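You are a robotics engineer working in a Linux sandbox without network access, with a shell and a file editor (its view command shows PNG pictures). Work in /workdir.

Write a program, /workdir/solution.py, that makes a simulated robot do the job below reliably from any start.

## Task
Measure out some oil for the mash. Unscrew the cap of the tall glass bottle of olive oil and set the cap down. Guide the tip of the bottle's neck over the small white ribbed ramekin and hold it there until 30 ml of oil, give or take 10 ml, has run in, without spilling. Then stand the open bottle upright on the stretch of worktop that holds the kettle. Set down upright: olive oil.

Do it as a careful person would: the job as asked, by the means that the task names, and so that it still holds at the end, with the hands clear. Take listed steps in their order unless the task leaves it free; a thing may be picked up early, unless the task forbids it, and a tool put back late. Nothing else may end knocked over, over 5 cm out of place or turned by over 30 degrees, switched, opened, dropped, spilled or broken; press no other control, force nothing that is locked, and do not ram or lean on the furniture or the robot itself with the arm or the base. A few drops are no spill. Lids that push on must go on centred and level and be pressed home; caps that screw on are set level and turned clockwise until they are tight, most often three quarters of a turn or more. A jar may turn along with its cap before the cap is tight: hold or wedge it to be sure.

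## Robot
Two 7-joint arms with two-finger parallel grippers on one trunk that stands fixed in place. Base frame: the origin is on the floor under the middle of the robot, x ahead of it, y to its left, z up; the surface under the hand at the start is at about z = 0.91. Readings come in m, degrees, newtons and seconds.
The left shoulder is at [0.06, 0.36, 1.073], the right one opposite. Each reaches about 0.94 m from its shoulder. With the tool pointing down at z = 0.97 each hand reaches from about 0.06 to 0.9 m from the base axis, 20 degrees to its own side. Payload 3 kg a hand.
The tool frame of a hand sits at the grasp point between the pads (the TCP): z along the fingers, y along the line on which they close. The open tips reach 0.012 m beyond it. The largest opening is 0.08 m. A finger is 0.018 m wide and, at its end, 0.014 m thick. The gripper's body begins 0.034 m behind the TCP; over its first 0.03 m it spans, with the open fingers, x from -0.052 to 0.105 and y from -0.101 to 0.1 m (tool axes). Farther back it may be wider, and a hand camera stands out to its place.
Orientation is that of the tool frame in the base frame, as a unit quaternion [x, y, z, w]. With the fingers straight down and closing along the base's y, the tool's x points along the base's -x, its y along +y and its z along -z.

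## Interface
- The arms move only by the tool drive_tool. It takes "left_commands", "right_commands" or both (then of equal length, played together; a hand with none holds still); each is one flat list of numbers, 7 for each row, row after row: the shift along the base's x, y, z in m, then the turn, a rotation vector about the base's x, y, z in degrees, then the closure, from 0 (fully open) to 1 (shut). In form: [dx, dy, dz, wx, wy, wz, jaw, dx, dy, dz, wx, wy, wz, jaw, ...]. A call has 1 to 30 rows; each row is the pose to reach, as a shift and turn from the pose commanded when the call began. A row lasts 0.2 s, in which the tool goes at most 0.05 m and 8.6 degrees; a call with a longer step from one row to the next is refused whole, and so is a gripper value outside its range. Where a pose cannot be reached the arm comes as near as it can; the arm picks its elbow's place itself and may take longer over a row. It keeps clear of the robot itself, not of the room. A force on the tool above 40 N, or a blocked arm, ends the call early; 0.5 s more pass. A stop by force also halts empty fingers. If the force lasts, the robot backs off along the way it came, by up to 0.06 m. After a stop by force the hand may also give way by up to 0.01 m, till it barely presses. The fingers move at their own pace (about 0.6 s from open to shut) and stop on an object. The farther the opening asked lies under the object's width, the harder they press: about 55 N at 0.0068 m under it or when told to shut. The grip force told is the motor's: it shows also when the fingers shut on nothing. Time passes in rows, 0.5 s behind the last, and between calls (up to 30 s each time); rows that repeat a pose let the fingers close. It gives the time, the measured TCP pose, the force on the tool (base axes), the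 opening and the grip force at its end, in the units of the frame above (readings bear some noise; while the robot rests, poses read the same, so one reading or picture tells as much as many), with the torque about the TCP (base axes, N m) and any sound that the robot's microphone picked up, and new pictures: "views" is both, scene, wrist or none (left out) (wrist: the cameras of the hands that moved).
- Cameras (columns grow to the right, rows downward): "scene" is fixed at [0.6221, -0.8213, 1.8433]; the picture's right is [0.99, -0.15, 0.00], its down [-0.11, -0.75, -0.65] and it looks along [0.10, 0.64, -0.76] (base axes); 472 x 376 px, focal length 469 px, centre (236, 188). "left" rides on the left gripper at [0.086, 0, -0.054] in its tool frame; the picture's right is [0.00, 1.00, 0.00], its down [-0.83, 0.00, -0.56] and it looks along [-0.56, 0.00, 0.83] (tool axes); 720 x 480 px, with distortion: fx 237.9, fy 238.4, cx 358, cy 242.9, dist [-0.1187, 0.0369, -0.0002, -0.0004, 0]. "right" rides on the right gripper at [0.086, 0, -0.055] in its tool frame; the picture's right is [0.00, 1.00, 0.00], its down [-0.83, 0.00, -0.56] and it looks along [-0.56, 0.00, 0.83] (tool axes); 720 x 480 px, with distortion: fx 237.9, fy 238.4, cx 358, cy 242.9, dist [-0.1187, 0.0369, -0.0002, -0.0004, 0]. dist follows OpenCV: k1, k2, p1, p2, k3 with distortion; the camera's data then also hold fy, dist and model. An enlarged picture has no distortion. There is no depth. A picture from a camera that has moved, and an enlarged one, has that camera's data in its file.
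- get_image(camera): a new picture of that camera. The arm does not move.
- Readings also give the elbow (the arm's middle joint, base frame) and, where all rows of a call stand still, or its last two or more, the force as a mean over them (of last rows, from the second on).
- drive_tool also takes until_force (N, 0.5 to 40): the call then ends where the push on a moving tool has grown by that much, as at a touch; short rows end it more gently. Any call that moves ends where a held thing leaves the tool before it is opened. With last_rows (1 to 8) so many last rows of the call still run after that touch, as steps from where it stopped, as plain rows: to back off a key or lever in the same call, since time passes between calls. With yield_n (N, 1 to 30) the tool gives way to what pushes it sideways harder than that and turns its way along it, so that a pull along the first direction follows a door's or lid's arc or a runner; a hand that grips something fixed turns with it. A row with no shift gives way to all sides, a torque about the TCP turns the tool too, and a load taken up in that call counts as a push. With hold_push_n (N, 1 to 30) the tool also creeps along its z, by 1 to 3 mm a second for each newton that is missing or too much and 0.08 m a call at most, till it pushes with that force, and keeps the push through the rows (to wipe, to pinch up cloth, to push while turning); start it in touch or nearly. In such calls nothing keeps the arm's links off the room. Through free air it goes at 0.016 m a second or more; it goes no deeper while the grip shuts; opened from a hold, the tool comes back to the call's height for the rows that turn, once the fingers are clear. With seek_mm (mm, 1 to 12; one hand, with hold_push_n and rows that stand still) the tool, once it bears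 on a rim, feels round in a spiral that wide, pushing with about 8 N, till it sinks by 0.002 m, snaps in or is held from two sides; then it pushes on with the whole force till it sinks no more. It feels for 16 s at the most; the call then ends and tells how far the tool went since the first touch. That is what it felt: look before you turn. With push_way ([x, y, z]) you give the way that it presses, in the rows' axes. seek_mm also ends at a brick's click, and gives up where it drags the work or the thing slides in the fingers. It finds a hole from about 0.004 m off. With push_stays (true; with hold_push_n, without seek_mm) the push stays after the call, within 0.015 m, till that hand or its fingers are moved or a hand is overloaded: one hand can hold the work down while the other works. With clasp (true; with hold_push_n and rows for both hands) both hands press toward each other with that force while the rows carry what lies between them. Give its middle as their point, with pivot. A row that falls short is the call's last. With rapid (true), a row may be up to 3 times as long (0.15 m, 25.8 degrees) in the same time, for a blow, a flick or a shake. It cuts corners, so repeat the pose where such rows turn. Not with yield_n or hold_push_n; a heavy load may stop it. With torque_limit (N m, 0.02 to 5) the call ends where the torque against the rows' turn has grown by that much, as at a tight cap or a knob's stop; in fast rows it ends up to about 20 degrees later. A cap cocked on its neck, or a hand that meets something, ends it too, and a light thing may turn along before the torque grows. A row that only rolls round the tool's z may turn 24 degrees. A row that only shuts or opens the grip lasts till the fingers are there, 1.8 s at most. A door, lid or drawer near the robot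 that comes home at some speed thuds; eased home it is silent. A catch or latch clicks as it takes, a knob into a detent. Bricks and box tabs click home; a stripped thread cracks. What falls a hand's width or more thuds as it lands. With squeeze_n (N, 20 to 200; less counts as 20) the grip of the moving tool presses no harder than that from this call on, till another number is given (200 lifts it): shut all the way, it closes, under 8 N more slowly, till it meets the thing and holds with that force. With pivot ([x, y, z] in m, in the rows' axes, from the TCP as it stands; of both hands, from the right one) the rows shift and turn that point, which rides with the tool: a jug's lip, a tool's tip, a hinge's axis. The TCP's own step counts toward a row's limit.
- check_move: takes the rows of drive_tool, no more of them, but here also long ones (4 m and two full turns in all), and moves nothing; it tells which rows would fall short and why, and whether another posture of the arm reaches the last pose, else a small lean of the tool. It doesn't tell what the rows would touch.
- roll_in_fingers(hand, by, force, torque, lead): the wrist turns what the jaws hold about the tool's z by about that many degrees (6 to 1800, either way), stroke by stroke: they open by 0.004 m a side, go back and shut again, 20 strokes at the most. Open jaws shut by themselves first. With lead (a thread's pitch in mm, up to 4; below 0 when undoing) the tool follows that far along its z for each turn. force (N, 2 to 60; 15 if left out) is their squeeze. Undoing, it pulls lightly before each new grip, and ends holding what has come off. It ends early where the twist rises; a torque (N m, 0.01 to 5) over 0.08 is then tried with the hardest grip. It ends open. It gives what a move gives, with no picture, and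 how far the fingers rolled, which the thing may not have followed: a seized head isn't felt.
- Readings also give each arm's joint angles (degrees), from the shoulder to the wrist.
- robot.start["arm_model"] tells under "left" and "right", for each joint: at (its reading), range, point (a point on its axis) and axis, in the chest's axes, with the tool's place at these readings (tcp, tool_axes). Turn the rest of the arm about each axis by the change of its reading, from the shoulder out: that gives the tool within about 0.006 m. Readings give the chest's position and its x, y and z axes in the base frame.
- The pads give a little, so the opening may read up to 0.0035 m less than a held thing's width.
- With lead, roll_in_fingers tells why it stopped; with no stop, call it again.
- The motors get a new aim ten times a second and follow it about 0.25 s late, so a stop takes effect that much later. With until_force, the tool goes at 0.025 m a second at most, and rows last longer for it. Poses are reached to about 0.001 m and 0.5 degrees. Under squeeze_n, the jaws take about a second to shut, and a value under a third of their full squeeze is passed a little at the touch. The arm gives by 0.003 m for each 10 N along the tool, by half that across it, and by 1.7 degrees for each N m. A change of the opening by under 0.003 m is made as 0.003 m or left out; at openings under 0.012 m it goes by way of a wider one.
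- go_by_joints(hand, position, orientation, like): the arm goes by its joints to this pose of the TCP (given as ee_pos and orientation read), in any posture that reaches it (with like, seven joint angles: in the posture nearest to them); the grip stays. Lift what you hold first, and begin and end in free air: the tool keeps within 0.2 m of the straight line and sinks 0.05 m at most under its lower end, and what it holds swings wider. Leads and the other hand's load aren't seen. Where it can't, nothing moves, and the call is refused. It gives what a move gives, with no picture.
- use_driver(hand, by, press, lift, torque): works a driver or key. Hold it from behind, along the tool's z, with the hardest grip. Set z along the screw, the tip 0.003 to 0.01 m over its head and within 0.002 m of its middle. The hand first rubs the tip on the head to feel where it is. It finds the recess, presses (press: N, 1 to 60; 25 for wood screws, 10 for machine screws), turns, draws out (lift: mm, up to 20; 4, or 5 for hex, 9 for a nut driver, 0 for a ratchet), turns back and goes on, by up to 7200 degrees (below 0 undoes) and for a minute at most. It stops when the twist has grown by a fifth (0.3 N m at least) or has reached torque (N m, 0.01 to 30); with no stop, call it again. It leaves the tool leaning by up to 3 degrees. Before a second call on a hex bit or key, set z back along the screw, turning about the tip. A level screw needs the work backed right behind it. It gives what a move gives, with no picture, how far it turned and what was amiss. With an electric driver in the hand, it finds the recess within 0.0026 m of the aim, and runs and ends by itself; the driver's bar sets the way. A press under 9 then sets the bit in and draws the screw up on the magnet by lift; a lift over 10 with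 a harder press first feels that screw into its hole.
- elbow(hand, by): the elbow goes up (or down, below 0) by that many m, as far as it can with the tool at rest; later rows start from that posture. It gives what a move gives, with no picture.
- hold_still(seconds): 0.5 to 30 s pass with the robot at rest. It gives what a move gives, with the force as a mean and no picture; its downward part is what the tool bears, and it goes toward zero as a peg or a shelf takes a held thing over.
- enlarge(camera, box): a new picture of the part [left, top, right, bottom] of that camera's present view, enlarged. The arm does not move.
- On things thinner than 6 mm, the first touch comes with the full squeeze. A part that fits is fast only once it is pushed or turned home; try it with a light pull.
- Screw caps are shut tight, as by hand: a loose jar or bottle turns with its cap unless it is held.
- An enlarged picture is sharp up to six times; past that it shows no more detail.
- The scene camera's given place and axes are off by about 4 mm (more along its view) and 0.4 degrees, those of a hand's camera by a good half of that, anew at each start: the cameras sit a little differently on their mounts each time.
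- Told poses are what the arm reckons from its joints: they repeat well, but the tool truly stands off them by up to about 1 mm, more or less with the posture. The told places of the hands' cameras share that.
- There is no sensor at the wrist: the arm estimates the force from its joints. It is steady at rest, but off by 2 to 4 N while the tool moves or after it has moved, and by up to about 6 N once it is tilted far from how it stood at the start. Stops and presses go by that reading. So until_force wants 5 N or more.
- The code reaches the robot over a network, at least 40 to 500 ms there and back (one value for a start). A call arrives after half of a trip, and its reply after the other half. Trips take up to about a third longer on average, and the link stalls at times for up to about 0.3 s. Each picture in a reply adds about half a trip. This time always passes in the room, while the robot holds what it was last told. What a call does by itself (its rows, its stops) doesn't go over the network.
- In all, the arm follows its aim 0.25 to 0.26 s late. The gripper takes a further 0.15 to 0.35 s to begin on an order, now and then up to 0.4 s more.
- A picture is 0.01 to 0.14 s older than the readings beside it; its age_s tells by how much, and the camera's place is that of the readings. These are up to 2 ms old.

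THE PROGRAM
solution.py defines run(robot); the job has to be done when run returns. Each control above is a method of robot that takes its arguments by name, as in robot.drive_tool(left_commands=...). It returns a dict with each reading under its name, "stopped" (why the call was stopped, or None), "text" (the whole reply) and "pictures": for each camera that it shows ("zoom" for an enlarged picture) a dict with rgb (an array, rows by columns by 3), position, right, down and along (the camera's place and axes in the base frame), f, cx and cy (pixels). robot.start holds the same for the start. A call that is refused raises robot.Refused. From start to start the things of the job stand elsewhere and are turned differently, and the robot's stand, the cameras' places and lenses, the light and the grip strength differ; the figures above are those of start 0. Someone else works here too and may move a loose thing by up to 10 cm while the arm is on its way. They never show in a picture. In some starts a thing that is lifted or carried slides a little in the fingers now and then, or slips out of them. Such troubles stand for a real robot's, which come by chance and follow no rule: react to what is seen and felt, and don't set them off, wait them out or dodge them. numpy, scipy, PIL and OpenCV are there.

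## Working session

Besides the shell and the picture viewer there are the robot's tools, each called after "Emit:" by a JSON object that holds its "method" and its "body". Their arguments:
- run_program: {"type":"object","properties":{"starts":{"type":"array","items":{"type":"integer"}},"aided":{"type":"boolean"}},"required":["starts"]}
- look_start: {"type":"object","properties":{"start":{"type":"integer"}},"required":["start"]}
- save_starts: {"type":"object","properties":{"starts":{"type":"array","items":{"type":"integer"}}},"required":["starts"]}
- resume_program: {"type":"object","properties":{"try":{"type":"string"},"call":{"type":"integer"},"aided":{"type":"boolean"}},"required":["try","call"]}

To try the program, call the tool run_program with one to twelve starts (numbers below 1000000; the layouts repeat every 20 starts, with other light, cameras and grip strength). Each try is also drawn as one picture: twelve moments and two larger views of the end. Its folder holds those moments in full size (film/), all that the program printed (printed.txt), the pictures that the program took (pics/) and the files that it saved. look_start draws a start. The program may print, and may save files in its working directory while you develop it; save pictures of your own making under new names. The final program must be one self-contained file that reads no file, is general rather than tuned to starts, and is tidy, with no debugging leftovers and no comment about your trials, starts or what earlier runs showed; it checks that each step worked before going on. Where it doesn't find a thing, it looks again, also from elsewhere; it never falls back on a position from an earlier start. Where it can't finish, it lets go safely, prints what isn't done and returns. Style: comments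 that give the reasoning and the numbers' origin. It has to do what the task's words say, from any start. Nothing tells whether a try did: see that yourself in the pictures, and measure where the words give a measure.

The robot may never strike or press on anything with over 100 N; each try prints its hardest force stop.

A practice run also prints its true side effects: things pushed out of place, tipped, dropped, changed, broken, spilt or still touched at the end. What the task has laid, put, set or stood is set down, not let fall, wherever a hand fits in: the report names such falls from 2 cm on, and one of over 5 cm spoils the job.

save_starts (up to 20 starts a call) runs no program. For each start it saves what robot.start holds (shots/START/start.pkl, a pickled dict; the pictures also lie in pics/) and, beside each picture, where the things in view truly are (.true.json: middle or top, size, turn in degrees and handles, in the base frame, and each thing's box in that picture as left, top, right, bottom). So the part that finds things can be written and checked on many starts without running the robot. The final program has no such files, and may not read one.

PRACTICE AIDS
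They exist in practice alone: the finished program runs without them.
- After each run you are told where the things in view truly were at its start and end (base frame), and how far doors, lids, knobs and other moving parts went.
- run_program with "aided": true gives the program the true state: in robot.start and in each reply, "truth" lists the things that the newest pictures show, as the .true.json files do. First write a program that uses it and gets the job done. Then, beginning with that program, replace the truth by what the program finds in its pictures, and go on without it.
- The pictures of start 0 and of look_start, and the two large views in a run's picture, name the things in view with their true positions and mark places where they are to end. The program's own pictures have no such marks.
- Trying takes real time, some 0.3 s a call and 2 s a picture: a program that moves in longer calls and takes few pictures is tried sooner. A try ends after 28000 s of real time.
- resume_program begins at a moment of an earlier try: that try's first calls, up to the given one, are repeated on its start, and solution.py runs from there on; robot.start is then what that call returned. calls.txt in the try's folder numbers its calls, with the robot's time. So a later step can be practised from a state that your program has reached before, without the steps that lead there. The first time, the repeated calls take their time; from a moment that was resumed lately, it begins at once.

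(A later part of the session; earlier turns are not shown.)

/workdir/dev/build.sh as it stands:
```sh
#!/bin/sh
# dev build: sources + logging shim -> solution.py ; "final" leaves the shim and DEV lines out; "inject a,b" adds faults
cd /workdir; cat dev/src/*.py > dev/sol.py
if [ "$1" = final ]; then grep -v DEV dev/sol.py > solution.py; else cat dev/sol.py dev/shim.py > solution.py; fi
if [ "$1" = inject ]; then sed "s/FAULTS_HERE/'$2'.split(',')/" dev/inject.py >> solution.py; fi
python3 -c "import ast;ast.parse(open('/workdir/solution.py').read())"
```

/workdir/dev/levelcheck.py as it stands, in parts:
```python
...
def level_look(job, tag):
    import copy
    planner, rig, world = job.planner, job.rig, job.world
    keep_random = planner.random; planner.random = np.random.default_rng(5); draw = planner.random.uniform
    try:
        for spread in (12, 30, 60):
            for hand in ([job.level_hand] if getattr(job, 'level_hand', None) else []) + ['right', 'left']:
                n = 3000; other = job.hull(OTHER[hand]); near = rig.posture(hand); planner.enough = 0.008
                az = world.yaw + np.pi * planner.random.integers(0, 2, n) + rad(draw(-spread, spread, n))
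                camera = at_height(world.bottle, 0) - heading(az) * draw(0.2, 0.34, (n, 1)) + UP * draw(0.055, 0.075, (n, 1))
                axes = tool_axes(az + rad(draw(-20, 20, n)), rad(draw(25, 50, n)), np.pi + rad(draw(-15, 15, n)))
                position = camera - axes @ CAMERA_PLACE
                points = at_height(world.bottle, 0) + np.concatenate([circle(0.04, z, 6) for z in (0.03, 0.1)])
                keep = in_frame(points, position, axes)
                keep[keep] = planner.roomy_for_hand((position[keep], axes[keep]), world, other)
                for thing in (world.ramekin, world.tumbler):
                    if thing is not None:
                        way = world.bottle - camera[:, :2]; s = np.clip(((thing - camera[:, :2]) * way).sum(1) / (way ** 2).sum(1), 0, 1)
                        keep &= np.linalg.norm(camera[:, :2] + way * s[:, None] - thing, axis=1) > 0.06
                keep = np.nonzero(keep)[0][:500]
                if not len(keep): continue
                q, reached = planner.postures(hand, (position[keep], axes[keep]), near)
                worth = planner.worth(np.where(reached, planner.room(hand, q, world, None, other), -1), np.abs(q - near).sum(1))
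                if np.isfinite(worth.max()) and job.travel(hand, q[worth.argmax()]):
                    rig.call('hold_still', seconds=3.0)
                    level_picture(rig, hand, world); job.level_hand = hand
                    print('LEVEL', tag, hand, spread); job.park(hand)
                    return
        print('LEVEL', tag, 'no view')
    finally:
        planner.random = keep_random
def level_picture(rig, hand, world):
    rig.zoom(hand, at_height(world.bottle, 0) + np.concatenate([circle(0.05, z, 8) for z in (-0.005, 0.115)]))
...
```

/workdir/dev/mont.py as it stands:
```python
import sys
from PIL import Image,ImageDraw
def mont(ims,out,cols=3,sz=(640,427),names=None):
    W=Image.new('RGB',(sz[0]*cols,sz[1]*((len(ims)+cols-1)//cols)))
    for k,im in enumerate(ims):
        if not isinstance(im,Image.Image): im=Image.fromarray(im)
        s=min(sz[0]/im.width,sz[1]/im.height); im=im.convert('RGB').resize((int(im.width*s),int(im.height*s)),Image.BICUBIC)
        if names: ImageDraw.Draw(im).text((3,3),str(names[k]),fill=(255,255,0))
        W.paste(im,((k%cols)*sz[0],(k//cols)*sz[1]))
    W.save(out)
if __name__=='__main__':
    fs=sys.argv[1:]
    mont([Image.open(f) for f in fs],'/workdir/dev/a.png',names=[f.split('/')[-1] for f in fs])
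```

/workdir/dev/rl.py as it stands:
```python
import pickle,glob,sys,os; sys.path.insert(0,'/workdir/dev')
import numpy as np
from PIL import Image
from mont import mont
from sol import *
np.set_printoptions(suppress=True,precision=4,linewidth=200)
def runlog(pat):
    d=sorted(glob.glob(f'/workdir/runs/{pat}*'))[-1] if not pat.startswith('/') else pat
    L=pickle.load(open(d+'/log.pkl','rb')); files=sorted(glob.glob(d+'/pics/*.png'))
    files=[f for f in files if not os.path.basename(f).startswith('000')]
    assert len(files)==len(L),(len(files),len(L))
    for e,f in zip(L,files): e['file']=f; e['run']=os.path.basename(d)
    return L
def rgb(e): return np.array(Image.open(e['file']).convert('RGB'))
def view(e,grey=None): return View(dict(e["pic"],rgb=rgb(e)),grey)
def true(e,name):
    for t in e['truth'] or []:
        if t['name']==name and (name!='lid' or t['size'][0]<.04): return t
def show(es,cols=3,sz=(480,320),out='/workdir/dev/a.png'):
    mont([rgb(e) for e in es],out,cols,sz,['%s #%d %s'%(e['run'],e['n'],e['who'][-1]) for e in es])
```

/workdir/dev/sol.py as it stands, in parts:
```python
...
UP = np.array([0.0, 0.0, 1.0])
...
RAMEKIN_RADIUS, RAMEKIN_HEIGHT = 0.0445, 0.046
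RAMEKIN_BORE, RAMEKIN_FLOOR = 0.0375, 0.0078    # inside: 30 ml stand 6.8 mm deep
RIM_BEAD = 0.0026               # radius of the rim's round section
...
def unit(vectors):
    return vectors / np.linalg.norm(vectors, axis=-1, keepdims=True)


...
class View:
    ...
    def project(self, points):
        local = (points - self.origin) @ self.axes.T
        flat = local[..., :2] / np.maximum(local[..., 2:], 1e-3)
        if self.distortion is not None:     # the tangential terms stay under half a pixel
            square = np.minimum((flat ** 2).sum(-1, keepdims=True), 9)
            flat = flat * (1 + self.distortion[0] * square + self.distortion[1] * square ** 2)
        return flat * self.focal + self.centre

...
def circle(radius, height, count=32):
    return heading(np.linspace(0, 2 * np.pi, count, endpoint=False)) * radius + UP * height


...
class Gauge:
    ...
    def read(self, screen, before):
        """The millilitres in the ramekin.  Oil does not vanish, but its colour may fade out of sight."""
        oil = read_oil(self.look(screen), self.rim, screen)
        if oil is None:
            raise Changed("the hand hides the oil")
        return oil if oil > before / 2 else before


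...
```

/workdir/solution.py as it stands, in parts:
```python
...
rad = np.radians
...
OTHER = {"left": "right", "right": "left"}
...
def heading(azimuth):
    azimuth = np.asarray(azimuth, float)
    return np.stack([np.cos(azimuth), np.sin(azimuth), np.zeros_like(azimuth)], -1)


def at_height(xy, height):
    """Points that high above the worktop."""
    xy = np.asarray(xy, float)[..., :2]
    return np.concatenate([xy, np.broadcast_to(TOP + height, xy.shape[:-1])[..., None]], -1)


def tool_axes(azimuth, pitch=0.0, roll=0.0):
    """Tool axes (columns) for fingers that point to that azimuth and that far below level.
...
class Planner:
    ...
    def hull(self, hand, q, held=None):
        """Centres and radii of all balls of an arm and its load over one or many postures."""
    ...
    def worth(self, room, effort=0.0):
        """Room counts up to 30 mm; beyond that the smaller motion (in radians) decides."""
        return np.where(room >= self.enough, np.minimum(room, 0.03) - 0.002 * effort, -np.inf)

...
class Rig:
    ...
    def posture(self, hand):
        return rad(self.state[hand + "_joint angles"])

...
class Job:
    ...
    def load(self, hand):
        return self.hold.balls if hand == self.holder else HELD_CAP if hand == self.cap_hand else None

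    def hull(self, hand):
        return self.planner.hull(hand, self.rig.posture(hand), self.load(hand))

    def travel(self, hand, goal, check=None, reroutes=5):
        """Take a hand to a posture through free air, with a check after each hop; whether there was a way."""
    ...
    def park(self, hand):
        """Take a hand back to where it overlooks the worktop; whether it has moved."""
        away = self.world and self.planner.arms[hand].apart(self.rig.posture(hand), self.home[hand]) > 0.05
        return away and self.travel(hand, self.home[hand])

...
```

View /workdir/dev/a.png

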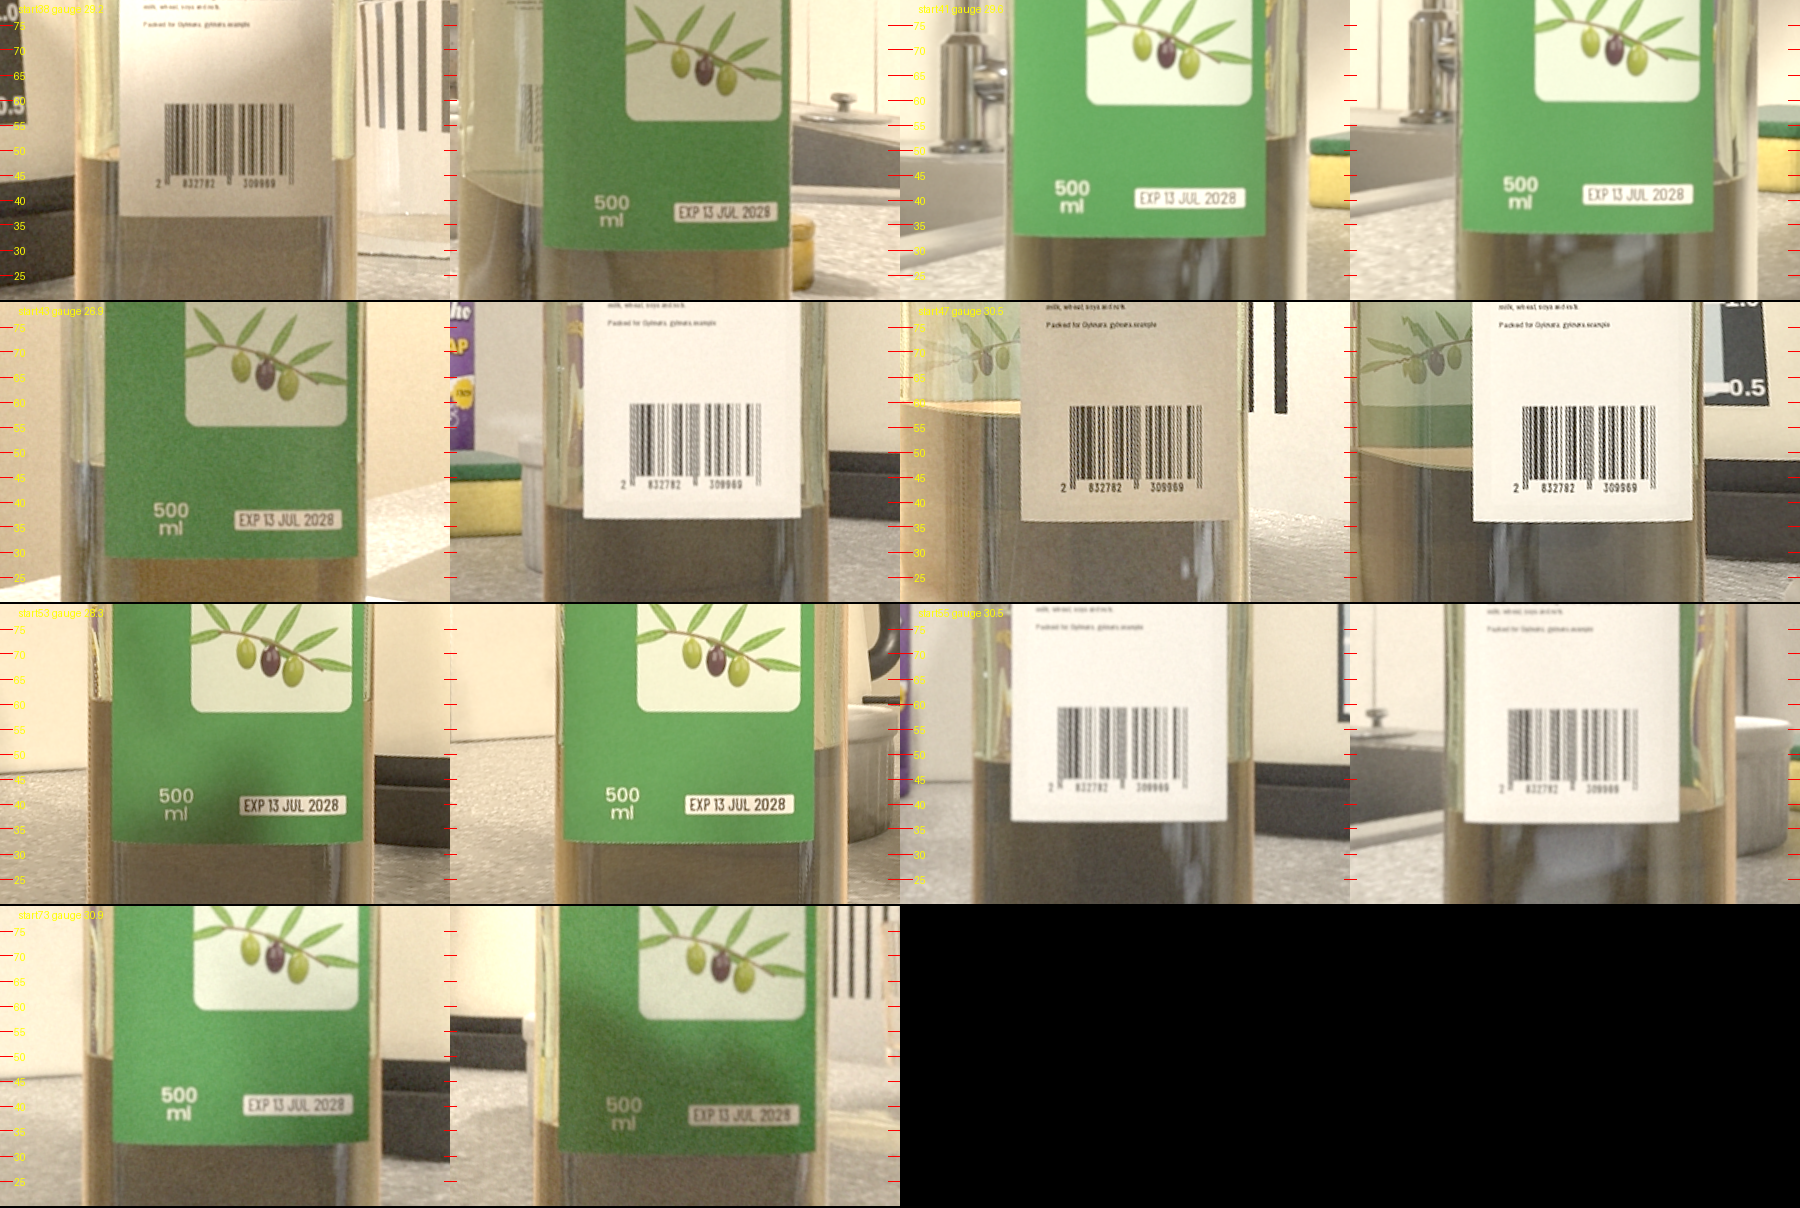

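```bash
cd /workdir/dev && cat > lev5.py <<'E'
import pickle,numpy as np
st=pickle.load(open('lev4.pkl','rb')); S=.2
# column beside the label, rough row of the oil edge; column on the label, rough row of its lower edge
spots={('38',0):((100,116),158,(125,150),217),('38',1):((84,92),204,(98,120),247),
('41',0):((370,385),139,(335,360),236),('41',1):((366,378),183,(335,358),232),
('43',0):((92,102),163,(108,130),255),('43',1):((118,131),204,(137,160),216),
('47',0):((105,118),112,(125,150),218),('47',1):((108,120),167,(127,150),218),
('53',0):((98,109),96,(116,140),237),('53',1):((368,385),146,(335,360),237),
('55',0):((96,108),158,(115,140),217),('55',1):((335,350),206,(300,325),218),
('73',0):((97,110),153,(117,140),236),('73',1):((94,106),218,(112,135),246)}
gauge={'38':29.2,'41':29.6,'43':26.9,'47':30.5,'53':28.3,'55':30.5,'73':30.9}
def edge(im,c,r):
    p=np.log(im[:,c[0]:c[1]].mean(1)+8); g=np.linalg.norm(p[4:]-p[:-4],axis=1); w=np.arange(r-9,r+6); return w[g[w].argmax()]+2
A=56**2-(4-np.pi)*12.5**2
for s in gauge:
    lv=[];raw=[];ks=[]
    for i in (0,1):
        im,k,cam,n=st[s,i]; co,ro,cl,rl=spots[s,i]; o,l=80-S*edge(im,co,ro),80-S*edge(im,cl,rl)
        corr=(cam[2]*1e3-o)*5/(cam@n*1e3-31)       # the oil's edge lies ~5 mm behind the label
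        lv.append(o-corr-l+(36.7 if k==0 else 32.5)); raw.append(o-corr); ks.append(int(k))
    print(s,'faces',ks,'drop by label %.1f mm = %.0f ml'%(lv[0]-lv[1],(lv[0]-lv[1])*A/1e3),'| by camera pose %.0f ml'%((raw[0]-raw[1])*A/1e3),'| gauge',gauge[s])
E
python3 lev5.py; cd /workdir; cmp solution.py dev/final_v2.py && echo final-in-place
```

```text
38 faces [0, 1] drop by label 7.5 mm = 23 ml | by camera pose 29 ml | gauge 29.2
41 faces [1, 1] drop by label 10.4 mm = 31 ml | by camera pose 28 ml | gauge 29.6
43 faces [1, 0] drop by label 12.4 mm = 37 ml | by camera pose 26 ml | gauge 26.9
47 faces [0, 0] drop by label 11.8 mm = 36 ml | by camera pose 36 ml | gauge 30.5
53 faces [1, 1] drop by label 9.7 mm = 29 ml | by camera pose 30 ml | gauge 28.3
55 faces [0, 0] drop by label 9.8 mm = 30 ml | by camera pose 30 ml | gauge 30.5
73 faces [1, 1] drop by label 12.2 mm = 37 ml | by camera pose 41 ml | gauge 30.9
final-in-place
```

```bash
cd /workdir/dev && grep -n "def fit_rim" -A95 src/40_vision.py; grep -n "RAMEKIN_FLOOR\|DOSE" src/*.py; for s in 73 47 55 53 41; do grep "DEV gauge \|DEV oil" ../runs/038_start$s/log.txt; done
```

```text
339:def fit_rim(view, centre):
340-    """The middle of the ramekin's rim as this camera sees it, and the share of edge points that fit.
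341-
342-    The rim is a bright ring of round section.  Its sharp edges are the outer one on the far side
343-    and the inner one on the near side.  Fitting the height as well takes the camera's mounting error
344-    out of the level reading.
345-    """
346-    offset = rad(np.r_[-100:101:4, 124:237:4])
347-    azimuth = np.arctan2(*(centre - view.origin)[1::-1]) + offset
348-    light = view.blurred(view.light, centre, 0.0002)
349-
350-    def edge(middle):
351-        ring = middle + (RAMEKIN_RADIUS - RIM_BEAD) * heading(azimuth)
352-        normal = unit(np.cross(heading(azimuth + np.pi / 2), ring - view.origin))
353-        normal *= (np.sign((normal * heading(azimuth)).sum(1)) * np.where(offset < 2, 1, -1))[:, None]
354-        return ring + RIM_BEAD * normal, normal
355-
356-    for reach in (0.004, 0.002, 0.001):
357-        points, normal = edge(centre)
358-        steps = np.arange(-reach, reach, 0.0001)
359-        profile = np.nan_to_num(view.sample(light, points[:, None] + steps[:, None] * normal[:, None]))
360-        found = points + steps[2 + (profile[:, :-4] - profile[:, 4:]).argmax(1), None] * normal
361-        # Each edge point fixes a plane through the camera, which the ring has to touch.
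362-        planes = unit(np.cross(heading(azimuth + np.pi / 2), found - view.origin))
363-        fit = least_squares(lambda middle: ((edge(middle)[0] - found) * planes).sum(1), centre,
364-                            loss="cauchy", f_scale=0.0002, x_scale=0.001, gtol=1e-14)
365-        centre = fit.x
366-    return centre, np.mean(np.abs(fit.fun) < 0.0003)
367-
368-
369-def unscreened(camera, points, screen):
370-    """Those of the points that the hull `screen` does not hide from a camera at that place."""
371-    lines = points[:, None] + np.linspace(0.03, 0.9, 50)[:, None] * (camera - points[:, None])
372-    return points[gap_between(lines, np.zeros(50), *screen) > 0]
373-
374-
375-def read_oil(view, rim, screen):
376-    """The millilitres in the ramekin, or None if the hull `screen` hides too much of it.
377-
378-    Once the floor is covered, the oil's edge on the far wall tells the depth.  Until then the oil is
379-    a puddle about 3 mm thick, and its area tells how much there is.
380-    """
381-    floor = rim + UP * (RAMEKIN_FLOOR - RAMEKIN_HEIGHT + RIM_BEAD)
382-    green = view.blurred(view.green, rim, 0.0002)
383-    far_side = np.arctan2(*(rim - view.origin)[1::-1]) + rad(np.r_[-50:51])
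384-    wall = unscreened(view.origin, floor + RAMEKIN_BORE * heading(far_side), screen)
385-    if len(wall) < 25:
386-        return None
387-    # The median along the wall evens out its ribs and the grain, and ignores the stream.
388-    heights = np.arange(-0.003, 0.024, 0.0001)
389-    profile = np.median(view.sample(green, wall[:, None] + heights[:, None] * UP), 0)
390-    white = np.median(profile[-50:])
391-    # Oil is greener than the china by 0.1, by more while it runs, and by as little as 0.04 at rest in
392-    # deep shade; bare china varies by 0.015.  The edge is where half of the colour is left.
393-    greener, depth = profile - white, 0.0
394-    if greener.max() > 0.03:
395-        depth = heights[np.argmax((heights > heights[greener.argmax()]) & (greener < min(0.05, greener.max() / 2)))]
396-    spots = grid([-0.034] * 2, [0.034] * 2, 0.002)
397-    spots = floor + np.pad(spots[np.hypot(*spots.T) < 0.034], [(0, 0), (0, 1)])
398-    at_rim = spots + (view.origin - spots) * (rim - floor)[2] / (view.origin - floor)[2]
399-    spots = unscreened(view.origin, spots[np.linalg.norm(at_rim - rim, axis=1) < RAMEKIN_BORE], screen)
400-    puddle = 0.003 * np.mean(view.sample(green, spots) > white + 0.12) if len(spots) else 0
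401-    return max(depth, puddle) * np.pi * RAMEKIN_BORE ** 2 * 1e6
src/00_head.py:21:DOSE = 30.0                     # millilitres
src/00_head.py:30:RAMEKIN_BORE, RAMEKIN_FLOOR = 0.0375, 0.0078    # inside: 30 ml stand 6.8 mm deep
src/40_vision.py:381:    floor = rim + UP * (RAMEKIN_FLOOR - RAMEKIN_HEIGHT + RIM_BEAD)
src/70_job.py:589:            if self.oil > DOSE - 5:     # topping up adds 5 to 10 ml at the least
src/70_job.py:600:        self.poured = abs(self.oil - DOSE) < 10
src/70_job.py:625:            if oil + rate * lead >= DOSE:
src/70_job.py:629:                if oil > DOSE - 5:      # it has all but stopped close enough: a step would bring 10 ml more
DEV gauge [ 0.6573 -0.1205  0.9621] 0.68 0.69 [ 0.6538 -0.1116]
DEV oil 30.9
DEV gauge [ 0.5294 -0.0999  0.955 ] 0.82 0.96 [ 0.5306 -0.1008]
DEV oil 30.5
DEV gauge [0.7605 0.0405 0.9581] 0.87 0.89 [0.7592 0.0433]
DEV oil 30.5
DEV gauge [ 0.6575 -0.1225  0.9603] 0.63 0.84 [ 0.6564 -0.1159]
DEV oil 28.3
DEV gauge [ 0.6972 -0.2427  0.9614] 0.86 0.93 [ 0.6966 -0.2363]
DEV oil 29.6
```

```bash
cd /workdir/dev && cat > lev6.py <<'E'
from rl import *
import re
from PIL import ImageDraw
ims=[];lab=[]
for s in (73,47,41,55,53,38):
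    d='/workdir/runs/038_start%d'%s; L=runlog(d); txt=open(d+'/log.txt').read()
    rim=np.array([float(x) for x in re.findall(r'DEV gauge \[([^\]]+)\]',txt)[-1].split()]); g=float(re.findall(r'DEV oil ([\d.]+)',txt)[-1])
    e=[e for e in L if 'read' in e['who']][-1]; v=view(e); t=true(e,'ramekin')
    sight=rim-v.origin; print(s,'rim',rim,'true',t and t['centre'],'dist %.3f elev %.0f'%(np.linalg.norm(sight),np.degrees(np.arcsin(-unit(sight)[2]))),e['camera'])
    a=np.clip(255*(v.rgb/np.percentile(v.rgb,99))**.8,0,255).astype(np.uint8); I=Image.fromarray(a); D=ImageDraw.Draw(I)
    base=rim-UP*(RAMEKIN_HEIGHT-RIM_BEAD)
    for ml,c in ((g,(255,0,0)),(g+10,(0,0,255))):
        for p in v.project(base+circle(RAMEKIN_BORE,RAMEKIN_FLOOR+ml*1e-6/(np.pi*RAMEKIN_BORE**2),40)): D.ellipse([p[0]-1,p[1]-1,p[0]+1,p[1]+1],fill=c)
    ims.append(I); lab.append('%d gauge %.1f'%(s,g))
mont(ims,'/workdir/dev/a.png',3,(660,445),lab)
E
python3 lev6.py
```

```text
73 rim [ 0.6573 -0.1205  0.9621] true [0.658, -0.119, 0.933] dist 0.228 elev 42 right
47 rim [ 0.5294 -0.0999  0.955 ] true [0.532, -0.103, 0.933] dist 0.244 elev 46 right
41 rim [ 0.6972 -0.2427  0.9614] true [0.696, -0.24, 0.933] dist 0.267 elev 51 right
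55 rim [0.7605 0.0405 0.9581] true [0.758, 0.042, 0.933] dist 0.378 elev 57 right
53 rim [ 0.6575 -0.1225  0.9603] true [0.658, -0.119, 0.933] dist 0.315 elev 46 right
38 rim [0.6504 0.0643 0.9552] true [0.652, 0.066, 0.933] dist 0.363 elev 51 right
```

View /workdir/dev/a.png

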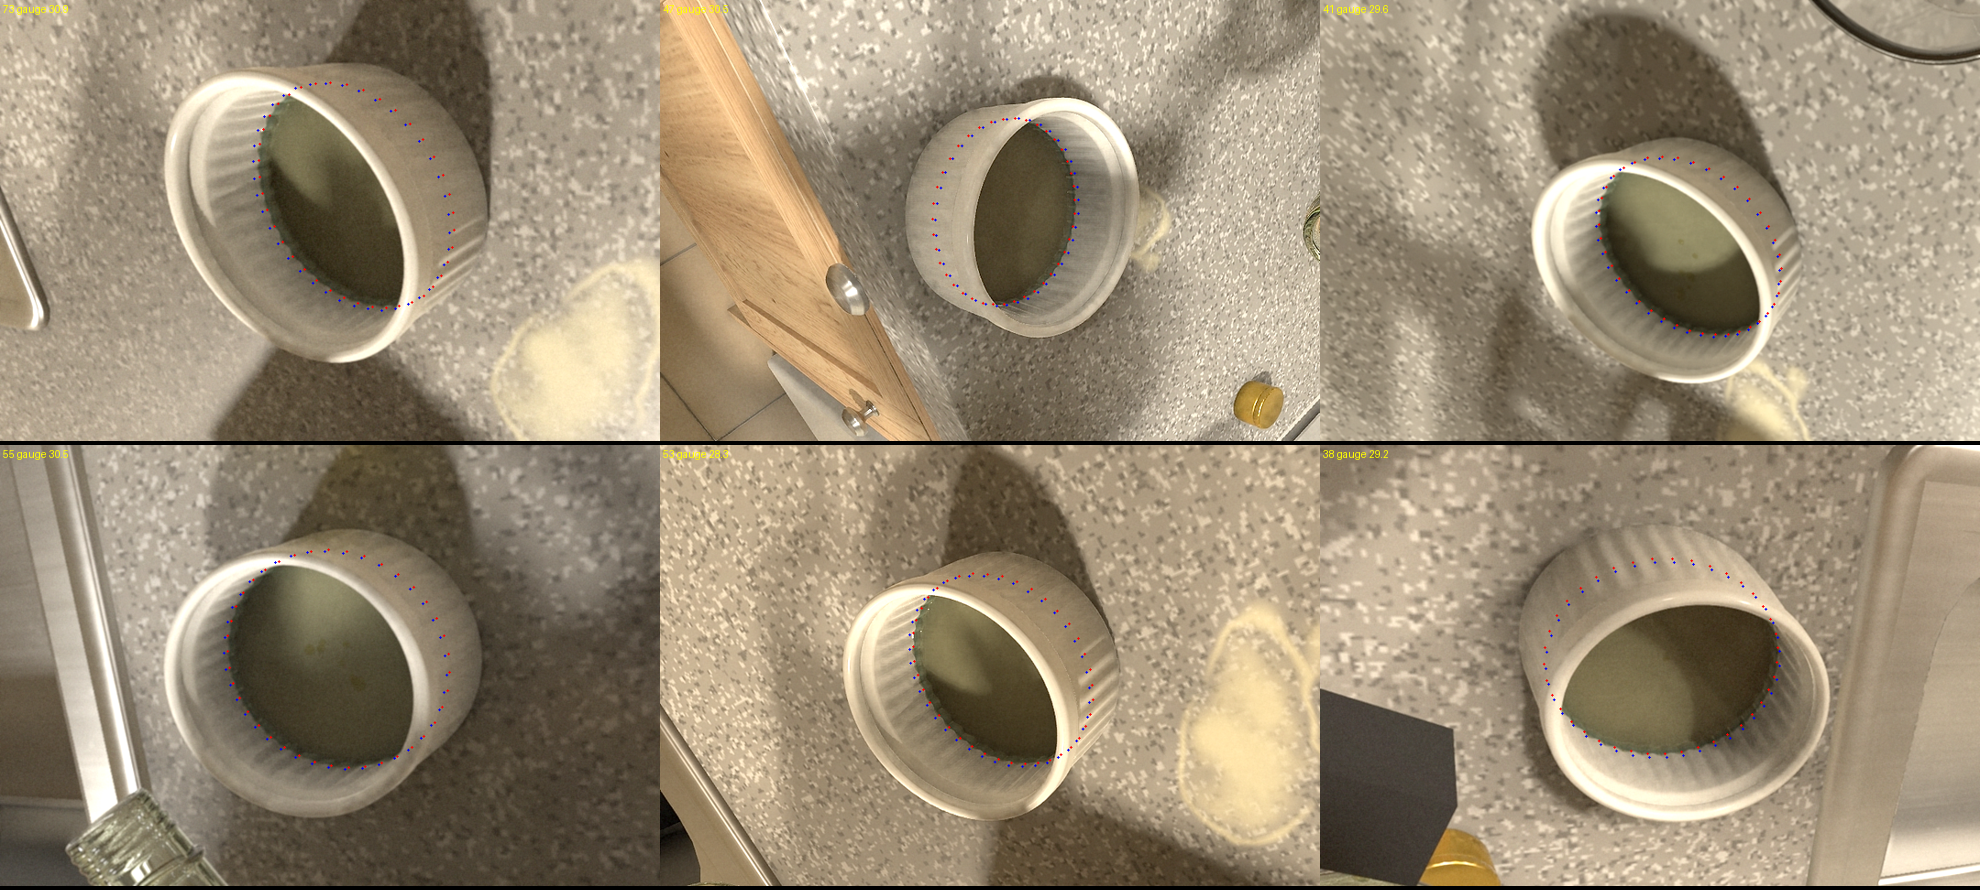

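```bash
cd /workdir/dev && python3 - <<'E'
s=open('levelcheck.py').read()
a=s.index("        for spread in"); b=s.index("                position = camera")
s=s[:a]+'''        for spread in (15, 35, 35, 55, 55):
            for hand in ['right']:
                n = 3000; other = job.hull(OTHER[hand]); near = rig.posture(hand); planner.enough = 0.006
                az = world.yaw + np.pi / 2 + np.pi * planner.random.integers(0, 2, n) + rad(draw(-spread, spread, n))
                camera = at_height(world.bottle, 0) - heading(az) * 0.25 + UP * 0.06
                axes = tool_axes(az, rad(38) + 0 * az, np.pi + 0 * az)
'''+s[b:]
s=s.replace("if np.isfinite(worth.max()) and job.travel(hand, q[worth.argmax()]):","if np.isfinite(worth.max()) and try_travel(job, hand, q[worth.argmax()]):")
s=s.replace("print('LEVEL', tag, hand, spread); job.park(hand)","print('LEVEL', tag, hand, spread); try_travel(job, hand, job.home[hand])")
s=s.replace("def level_picture(",'''def try_travel(job, hand, q):
    for _ in range(3):
        try: return job.travel(hand, q)
        except Changed: pass
def level_picture(''')
open('levelcheck.py','w').write(s)
E
cd /workdir && sh dev/build.sh && cat dev/levelcheck.py >> solution.py && python3 -c "import ast;ast.parse(open('solution.py').read())" && sed -n 1,40p dev/levelcheck.py
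```

```text
# ======== development only: a level look at the bottle's oil before and after the job ========
def level_look(job, tag):
    import copy
    planner, rig, world = job.planner, job.rig, job.world
    keep_random = planner.random; planner.random = np.random.default_rng(5); draw = planner.random.uniform
    try:
        for spread in (15, 35, 35, 55, 55):
            for hand in ['right']:
                n = 3000; other = job.hull(OTHER[hand]); near = rig.posture(hand); planner.enough = 0.006
                az = world.yaw + np.pi / 2 + np.pi * planner.random.integers(0, 2, n) + rad(draw(-spread, spread, n))
                camera = at_height(world.bottle, 0) - heading(az) * 0.25 + UP * 0.06
                axes = tool_axes(az, rad(38) + 0 * az, np.pi + 0 * az)
                position = camera - axes @ CAMERA_PLACE
                points = at_height(world.bottle, 0) + np.concatenate([circle(0.04, z, 6) for z in (0.03, 0.1)])
                keep = in_frame(points, position, axes)
                keep[keep] = planner.roomy_for_hand((position[keep], axes[keep]), world, other)
                for thing in (world.ramekin, world.tumbler):
                    if thing is not None:
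                        way = world.bottle - camera[:, :2]; s = np.clip(((thing - camera[:, :2]) * way).sum(1) / (way ** 2).sum(1), 0, 1)
                        keep &= np.linalg.norm(camera[:, :2] + way * s[:, None] - thing, axis=1) > 0.06
                keep = np.nonzero(keep)[0][:500]
                if not len(keep): continue
                q, reached = planner.postures(hand, (position[keep], axes[keep]), near)
                worth = planner.worth(np.where(reached, planner.room(hand, q, world, None, other), -1), np.abs(q - near).sum(1))
                if np.isfinite(worth.max()) and try_travel(job, hand, q[worth.argmax()]):
                    rig.call('hold_still', seconds=3.0)
                    level_picture(rig, hand, world); job.level_hand = hand
                    print('LEVEL', tag, hand, spread); try_travel(job, hand, job.home[hand])
                    return
        print('LEVEL', tag, 'no view')
    finally:
        planner.random = keep_random
def try_travel(job, hand, q):
    for _ in range(3):
        try: return job.travel(hand, q)
        except Changed: pass
def level_picture(rig, hand, world):
    rig.zoom(hand, at_height(world.bottle, 0) + np.concatenate([circle(0.05, z, 8) for z in (-0.005, 0.115)]))
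```

Emit:
{"method": "run_program", "body": {"starts": [73,47,80,81,82,83,84,85,88,89,90,91], "aided": true}}

```text
start 73: the program ran to its end; ended at 318 s after 276 calls; force stops 0; side effects: none; picture: runs/039_start73/film.png
truly, at the start (base frame, m): olive oil bottle middle [0.768, -0.089, 1.054], turned -115.0 degrees; ramekin middle [0.658, -0.119, 0.933], turned -104.0 degrees; right kitchen unit worktop top [0.788, -0.199, 0.91], turned -90.0 degrees; lid middle [0.768, -0.089, 1.191], turned -115.0 degrees; kettle lid middle [0.898, -0.276, 1.125], turned to -0.0 degrees (shut 0.0, open 82.0)
truly, at the end (base frame, m): olive oil bottle middle [0.544, -0.013, 1.054], turned -132.0 degrees; ramekin middle [0.658, -0.119, 0.933], turned -104.0 degrees; right kitchen unit worktop top [0.788, -0.199, 0.91], turned -90.0 degrees
truly, parts that move: kettle lid turns from 0 (shut) to 82 (open) degrees: -0 at the start, -0 to -0 on the way, -0 at the end; tap spout turns from 0 (shut) to 60 (open) degrees: 0 at the start, 0 to 0 on the way, 0 at the end; tap lever turns from 0 (shut) to 40 (open) degrees: -0 at the start, -0 to -0 on the way, -0 at the end; kettle switch turns from 0 (shut) to 14 (open) degrees: 0 at the start, 0 to 0 on the way, 0 at the end; kitchen unit cupboard drawer slides from 0 (shut) to 475 (open) mm: 0 at the start, 0 to 0 on the way, 0 at the end; microwave door turns from 0 (shut) to 100 (open) degrees: 0 at the start, 0 to 0 on the way, 0 at the end; third wall cupboard cupboard door turns from 0 (shut) to 94 (open) degrees: 0 at the start, 0 to 0 on the way, 0 at the end
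LEVEL before no view
Planning anew: the bottle now stands where there is room to work.
LEVEL after no view
Done: 29 ml of oil are in the ramekin, and the open bottle stands on the worktop.

start 47: the program ran to its end; ended at 261 s after 264 calls; force stops 0; side effects: none; picture: runs/039_start47/film.png
truly, at the start (base frame, m): olive oil bottle middle [0.664, -0.147, 1.054], turned 60.0 degrees; ramekin middle [0.532, -0.103, 0.933], turned -163.0 degrees; right kitchen unit worktop top [0.788, -0.149, 0.91], turned -90.0 degrees; lid middle [0.664, -0.147, 1.191], turned 60.0 degrees
truly, at the end (base frame, m): olive oil bottle middle [0.682, -0.082, 1.054], turned 96.0 degrees; ramekin middle [0.532, -0.103, 0.933], turned -163.0 degrees; right kitchen unit worktop top [0.788, -0.149, 0.91], turned -90.0 degrees
truly, parts that move: kettle lid turns from 0 (shut) to 82 (open) degrees: -0 at the start, -0 to -0 on the way, -0 at the end; kettle switch turns from 0 (shut) to 14 (open) degrees: 0 at the start, 0 to 0 on the way, 0 at the end; kitchen unit cupboard drawer slides from 0 (shut) to 475 (open) mm: 0 at the start, 0 to 0 on the way, 0 at the end; microwave door turns from 0 (shut) to 100 (open) degrees: 0 at the start, 0 to 0 on the way, 0 at the end; third wall cupboard cupboard door turns from 0 (shut) to 94 (open) degrees: 0 at the start, 0 to 0 on the way, 0 at the end
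LEVEL before no view
Planning anew: the bottle now stands where there is room to work.
LEVEL after no view
Done: 30 ml of oil are in the ramekin, and the open bottle stands on the worktop.

start 80: the program ran to its end; ended at 356 s after 383 calls; force stops 0; side effects: none; picture: runs/039_start80/film.png
truly, at the start (base frame, m): olive oil bottle middle [0.734, -0.205, 1.054], turned -48.0 degrees; ramekin middle [0.737, 0.039, 0.933], turned 50.0 degrees; right kitchen unit worktop top [0.788, -0.149, 0.91], turned -90.0 degrees; lid middle [0.734, -0.205, 1.191], turned -48.0 degrees; tumbler middle [0.657, -0.35, 0.956], turned 180.0 degrees
truly, at the end (base frame, m): olive oil bottle middle [0.582, 0.036, 1.054], turned -8.0 degrees; ramekin middle [0.737, 0.039, 0.933], turned 50.0 degrees; right kitchen unit worktop top [0.788, -0.149, 0.91], turned -90.0 degrees
truly, parts that move: kettle lid turns from 0 (shut) to 82 (open) degrees: -0 at the start, -0 to -0 on the way, -0 at the end; kettle switch turns from 0 (shut) to 14 (open) degrees: 0 at the start, 0 to 0 on the way, 0 at the end; kitchen unit cupboard drawer slides from 0 (shut) to 475 (open) mm: 0 at the start, 0 to 0 on the way, 0 at the end; tap spout turns from 0 (shut) to 60 (open) degrees: 0 at the start, 0 to 0 on the way, 0 at the end
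LEVEL before no view
Planning anew: the bottle now stands where there is room to work.
Planning anew: the bottle now stands where there is room to work.
LEVEL after no view
Done: 30 ml of oil are in the ramekin, and the open bottle stands on the worktop.

start 81: the program ran to its end; ended at 235 s after 213 calls; force stops 0; side effects: none; picture: runs/039_start81/film.png
truly, at the start (base frame, m): olive oil bottle middle [0.605, -0.04, 1.054], turned -72.0 degrees; ramekin middle [0.696, -0.24, 0.933], turned -104.0 degrees; right kitchen unit worktop top [0.788, -0.199, 0.91], turned -90.0 degrees; lid middle [0.605, -0.04, 1.191], turned -72.0 degrees
truly, at the end (base frame, m): olive oil bottle middle [0.637, -0.103, 1.054], turned -66.0 degrees; ramekin middle [0.696, -0.24, 0.933], turned -104.0 degrees; right kitchen unit worktop top [0.788, -0.199, 0.91], turned -90.0 degrees
truly, parts that move: kettle lid turns from 0 (shut) to 82 (open) degrees: -0 at the start, -0 to -0 on the way, -0 at the end; kettle switch turns from 0 (shut) to 14 (open) degrees: 0 at the start, 0 to 0 on the way, 0 at the end; kitchen unit cupboard drawer slides from 0 (shut) to 475 (open) mm: 0 at the start, 0 to 0 on the way, 0 at the end; microwave door turns from 0 (shut) to 100 (open) degrees: 0 at the start, 0 to 0 on the way, 0 at the end; microwave turntable turns from 0 (shut) to 90 (open) degrees: 0 at the start, 0 to 0 on the way, 0 at the end
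LEVEL before no view
LEVEL after no view
Done: 26 ml of oil are in the ramekin, and the open bottle stands on the worktop.

start 82: the program ran to its end; ended at 288 s after 311 calls; force stops 0; side effects: none; picture: runs/039_start82/film.png
truly, at the start (base frame, m): olive oil bottle middle [0.738, -0.226, 1.054], turned 132.0 degrees; ramekin middle [0.581, -0.098, 0.933], turned -29.0 degrees; right kitchen unit worktop top [0.788, -0.199, 0.91], turned -90.0 degrees; lid middle [0.738, -0.226, 1.191], turned 132.0 degrees
truly, at the end (base frame, m): olive oil bottle middle [0.729, -0.077, 1.054], turned -174.0 degrees; ramekin middle [0.581, -0.098, 0.933], turned -29.0 degrees; right kitchen unit worktop top [0.788, -0.199, 0.91], turned -90.0 degrees
truly, parts that move: kettle lid turns from 0 (shut) to 82 (open) degrees: -0 at the start, -0 to -0 on the way, -0 at the end; kettle switch turns from 0 (shut) to 14 (open) degrees: 0 at the start, 0 to 0 on the way, 0 at the end; kitchen unit cupboard drawer slides from 0 (shut) to 475 (open) mm: 0 at the start, 0 to 0 on the way, 0 at the end; microwave door turns from 0 (shut) to 100 (open) degrees: 0 at the start, 0 to 0 on the way, 0 at the end; right wall cupboard cupboard door turns from 0 (shut) to 94 (open) degrees: 0 at the start, 0 to 0 on the way, 0 at the end; tap lever turns from 0 (shut) to 40 (open) degrees: -0 at the start, -0 to -0 on the way, -0 at the end; tap spout turns from 0 (shut) to 60 (open) degrees: 0 at the start, 0 to 0 on the way, 0 at the end
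LEVEL before no view
Planning anew: the bottle now stands where there is room to work.
Planning anew: the right arm left its way: another posture.
LEVEL after no view
Done: 31 ml of oil are in the ramekin, and the open bottle stands on the worktop.

start 83: the program ran to its end; ended at 259 s after 272 calls; force stops 0; side effects: none; picture: runs/039_start83/film.png
truly, at the start (base frame, m): olive oil bottle middle [0.579, 0.043, 1.054], turned 38.0 degrees; ramekin middle [0.754, -0.005, 0.933], turned -149.0 degrees; right kitchen unit worktop top [0.788, -0.149, 0.91], turned -90.0 degrees; lid middle [0.579, 0.043, 1.191], turned 38.0 degrees; tumbler middle [0.69, -0.297, 0.956], turned 180.0 degrees
truly, at the end (base frame, m): olive oil bottle middle [0.614, 0.043, 1.054], turned 71.0 degrees; ramekin middle [0.754, -0.005, 0.933], turned -149.0 degrees; right kitchen unit worktop top [0.788, -0.149, 0.91], turned -90.0 degrees
truly, parts that move: kitchen unit cupboard drawer slides from 0 (shut) to 475 (open) mm: 0 at the start, 0 to 0 on the way, 0 at the end; kettle switch turns from 0 (shut) to 14 (open) degrees: 0 at the start, 0 to 0 on the way, 0 at the end; kettle lid turns from 0 (shut) to 82 (open) degrees: -0 at the start, -0 to -0 on the way, -0 at the end
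LEVEL before no view
Planning anew: the bottle slid in the fingers.
LEVEL after no view
Done: 29 ml of oil are in the ramekin, and the open bottle stands on the worktop.

start 84: the program ran to its end; ended at 283 s after 243 calls; force stops 0; side effects: none; picture: runs/039_start84/film.png
truly, at the start (base frame, m): olive oil bottle middle [0.721, -0.234, 1.054], turned 134.0 degrees; ramekin middle [0.602, -0.127, 0.933], turned 160.0 degrees; right kitchen unit worktop top [0.788, -0.099, 0.91], turned -90.0 degrees; lid middle [0.721, -0.234, 1.191], turned 134.0 degrees
truly, at the end (base frame, m): olive oil bottle middle [0.57, 0.019, 1.054], turned 102.0 degrees; ramekin middle [0.602, -0.127, 0.933], turned 160.0 degrees; right kitchen unit worktop top [0.788, -0.099, 0.91], turned -90.0 degrees
truly, parts that move: kettle lid turns from 0 (shut) to 82 (open) degrees: -0 at the start, -0 to -0 on the way, -0 at the end; kettle switch turns from 0 (shut) to 14 (open) degrees: 0 at the start, 0 to 0 on the way, 0 at the end; kitchen unit cupboard drawer slides from 0 (shut) to 475 (open) mm: 0 at the start, 0 to 0 on the way, 0 at the end; microwave door turns from 0 (shut) to 100 (open) degrees: 0 at the start, 0 to 0 on the way, 0 at the end; microwave turntable turns from 0 (shut) to 90 (open) degrees: 0 at the start, 0 to 0 on the way, 0 at the end
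LEVEL before no view
Planning anew: the bottle now stands where there is room to work.
LEVEL after no view
Done: 28 ml of oil are in the ramekin, and the open bottle stands on the worktop.

start 85: the program ran to its end; ended at 245 s after 231 calls; force stops 0; side effects: none; picture: runs/039_start85/film.png
truly, at the start (base frame, m): olive oil bottle middle [0.642, -0.133, 1.054], turned -73.0 degrees; ramekin middle [0.765, 0.094, 0.933], turned -39.0 degrees; right kitchen unit worktop top [0.788, -0.099, 0.91], turned -90.0 degrees; lid middle [0.642, -0.133, 1.191], turned -73.0 degrees; tumbler middle [0.663, -0.3, 0.956], turned 180.0 degrees
truly, at the end (base frame, m): olive oil bottle middle [0.609, 0.095, 1.054], turned -6.0 degrees; ramekin middle [0.765, 0.094, 0.933], turned -39.0 degrees; right kitchen unit worktop top [0.788, -0.099, 0.91], turned -90.0 degrees
truly, parts that move: kettle lid turns from 0 (shut) to 82 (open) degrees: -0 at the start, -0 to -0 on the way, -0 at the end; kettle switch turns from 0 (shut) to 14 (open) degrees: 0 at the start, 0 to 0 on the way, 0 at the end; kitchen unit cupboard drawer slides from 0 (shut) to 475 (open) mm: 0 at the start, 0 to 0 on the way, 0 at the end; microwave door turns from 0 (shut) to 100 (open) degrees: 0 at the start, 0 to 0 on the way, 0 at the end; microwave turntable turns from 0 (shut) to 90 (open) degrees: 0 at the start, 0 to 0 on the way, 0 at the end; microwave power dial turns from 0 (shut) to 180 (open) degrees: 180 at the start, 180 to 180 on the way, 180 at the end; microwave timer dial turns from 0 (shut) to 300 (open) degrees: 0 at the start, 0 to 0 on the way, 0 at the end
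LEVEL before no view
LEVEL after no view
Done: 28 ml of oil are in the ramekin, and the open bottle stands on the worktop.

start 88: the program ran to its end; ended at 258 s after 251 calls; force stops 0; side effects: none; picture: runs/039_start88/film.png
truly, at the start (base frame, m): olive oil bottle middle [0.503, -0.121, 1.054], turned 95.0 degrees; ramekin middle [0.69, 0.055, 0.933], turned -31.0 degrees; right kitchen unit worktop top [0.788, -0.149, 0.91], turned -90.0 degrees; lid middle [0.503, -0.121, 1.191], turned 95.0 degrees
truly, at the end (base frame, m): olive oil bottle middle [0.588, -0.048, 1.054], turned 129.0 degrees; ramekin middle [0.69, 0.055, 0.933], turned -31.0 degrees; right kitchen unit worktop top [0.788, -0.149, 0.91], turned -90.0 degrees
truly, parts that move: kitchen unit cupboard drawer slides from 0 (shut) to 475 (open) mm: 0 at the start, 0 to 0 on the way, 0 at the end; kettle switch turns from 0 (shut) to 14 (open) degrees: 0 at the start, 0 to 0 on the way, 0 at the end; kettle lid turns from 0 (shut) to 82 (open) degrees: -0 at the start, -0 to -0 on the way, -0 at the end; tap lever turns from 0 (shut) to 40 (open) degrees: -0 at the start, -0 to -0 on the way, -0 at the end; tap spout turns from 0 (shut) to 60 (open) degrees: 0 at the start, 0 to 0 on the way, 0 at the end
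LEVEL before no view
LEVEL after no view
Done: 30 ml of oil are in the ramekin, and the open bottle stands on the worktop.

start 89: the program ran to its end; ended at 265 s after 268 calls; force stops 0; side effects: none; picture: runs/039_start89/film.png
truly, at the start (base frame, m): olive oil bottle middle [0.632, 0.14, 1.054], turned 78.0 degrees; ramekin middle [0.527, -0.144, 0.933], turned -84.0 degrees; right kitchen unit worktop top [0.788, -0.099, 0.91], turned -90.0 degrees; lid middle [0.632, 0.14, 1.191], turned 78.0 degrees; tumbler middle [0.609, -0.3, 0.956], turned -180.0 degrees; kettle lid middle [0.899, -0.175, 1.125], turned to -0.0 degrees (shut 0.0, open 82.0)
truly, at the end (base frame, m): olive oil bottle middle [0.66, -0.067, 1.054], turned 120.0 degrees; ramekin middle [0.527, -0.144, 0.933], turned -84.0 degrees; right kitchen unit worktop top [0.788, -0.099, 0.91], turned -90.0 degrees
truly, parts that move: kettle lid turns from 0 (shut) to 82 (open) degrees: -0 at the start, -0 to -0 on the way, -0 at the end; kettle switch turns from 0 (shut) to 14 (open) degrees: 0 at the start, 0 to 0 on the way, 0 at the end; kitchen unit cupboard drawer slides from 0 (shut) to 475 (open) mm: 0 at the start, 0 to 0 on the way, 0 at the end; tap spout turns from 0 (shut) to 60 (open) degrees: 0 at the start, 0 to 0 on the way, 0 at the end; microwave door turns from 0 (shut) to 100 (open) degrees: 0 at the start, 0 to 0 on the way, 0 at the end
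LEVEL before no view
Planning anew: the bottle now stands where there is room to work.
LEVEL after no view
Done: 30 ml of oil are in the ramekin, and the open bottle stands on the worktop.

start 90: the program ran to its end; ended at 250 s after 241 calls; force stops 0; side effects: none; picture: runs/039_start90/film.png
truly, at the start (base frame, m): olive oil bottle middle [0.617, -0.077, 1.054], turned 162.0 degrees; ramekin middle [0.673, 0.059, 0.933], turned 178.0 degrees; right kitchen unit worktop top [0.788, -0.099, 0.91], turned -90.0 degrees; lid middle [0.617, -0.077, 1.191], turned 162.0 degrees
truly, at the end (base frame, m): olive oil bottle middle [0.55, 0.098, 1.054], turned -108.0 degrees; ramekin middle [0.673, 0.059, 0.933], turned 178.0 degrees; right kitchen unit worktop top [0.788, -0.099, 0.91], turned -90.0 degrees; tumbler middle [0.535, -0.3, 0.956], turned 180.0 degrees
truly, parts that move: kettle lid turns from 0 (shut) to 82 (open) degrees: -0 at the start, -0 to -0 on the way, -0 at the end; kettle switch turns from 0 (shut) to 14 (open) degrees: 0 at the start, 0 to 0 on the way, 0 at the end; kitchen unit cupboard drawer slides from 0 (shut) to 475 (open) mm: 0 at the start, 0 to 0 on the way, 0 at the end; microwave door turns from 0 (shut) to 100 (open) degrees: 0 at the start, 0 to 0 on the way, 0 at the end; microwave turntable turns from 0 (shut) to 90 (open) degrees: 0 at the start, 0 to 0 on the way, 0 at the end
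LEVEL before no view
LEVEL after no view
Done: 30 ml of oil are in the ramekin, and the open bottle stands on the worktop.

start 91: the program ran to its end; ended at 327 s after 239 calls; force stops 0; side effects: none; picture: runs/039_start91/film.png
truly, at the start (base frame, m): olive oil bottle middle [0.59, -0.092, 1.054], turned 23.0 degrees; ramekin middle [0.736, -0.029, 0.933], turned -67.0 degrees; right kitchen unit worktop top [0.788, -0.149, 0.91], turned -90.0 degrees; lid middle [0.59, -0.092, 1.191], turned 23.0 degrees
truly, at the end (base frame, m): olive oil bottle middle [0.59, -0.075, 1.054], turned 19.0 degrees; ramekin middle [0.736, -0.029, 0.933], turned -67.0 degrees; right kitchen unit worktop top [0.788, -0.149, 0.91], turned -90.0 degrees
truly, parts that move: kettle lid turns from 0 (shut) to 82 (open) degrees: -0 at the start, -0 to -0 on the way, -0 at the end; kettle switch turns from 0 (shut) to 14 (open) degrees: 0 at the start, 0 to 0 on the way, 0 at the end; microwave door turns from 0 (shut) to 100 (open) degrees: 0 at the start, 0 to 0 on the way, 0 at the end; kitchen unit cupboard drawer slides from 0 (shut) to 475 (open) mm: 0 at the start, 0 to 0 on the way, 0 at the end; right wall cupboard cupboard door turns from 0 (shut) to 94 (open) degrees: 0 at the start, 0 to 0 on the way, 0 at the end; tap lever turns from 0 (shut) to 40 (open) degrees: -0 at the start, -0 to -0 on the way, -0 at the end; tap spout turns from 0 (shut) to 60 (open) degrees: 0 at the start, 0 to 0 on the way, 0 at the end; microwave power dial turns from 0 (shut) to 180 (open) degrees: 180 at the start, 180 to 180 on the way, 180 at the end
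LEVEL before no view
LEVEL after no view
Done: 29 ml of oil are in the ramekin, and the open bottle stands on the worktop.
```

```bash
cd /workdir && cp dev/final_v2.py solution.py && ls runs | tail -12
```

```text
039_start47
039_start73
039_start80
039_start81
039_start82
039_start83
039_start84
039_start85
039_start88
039_start89
039_start90
039_start91
```

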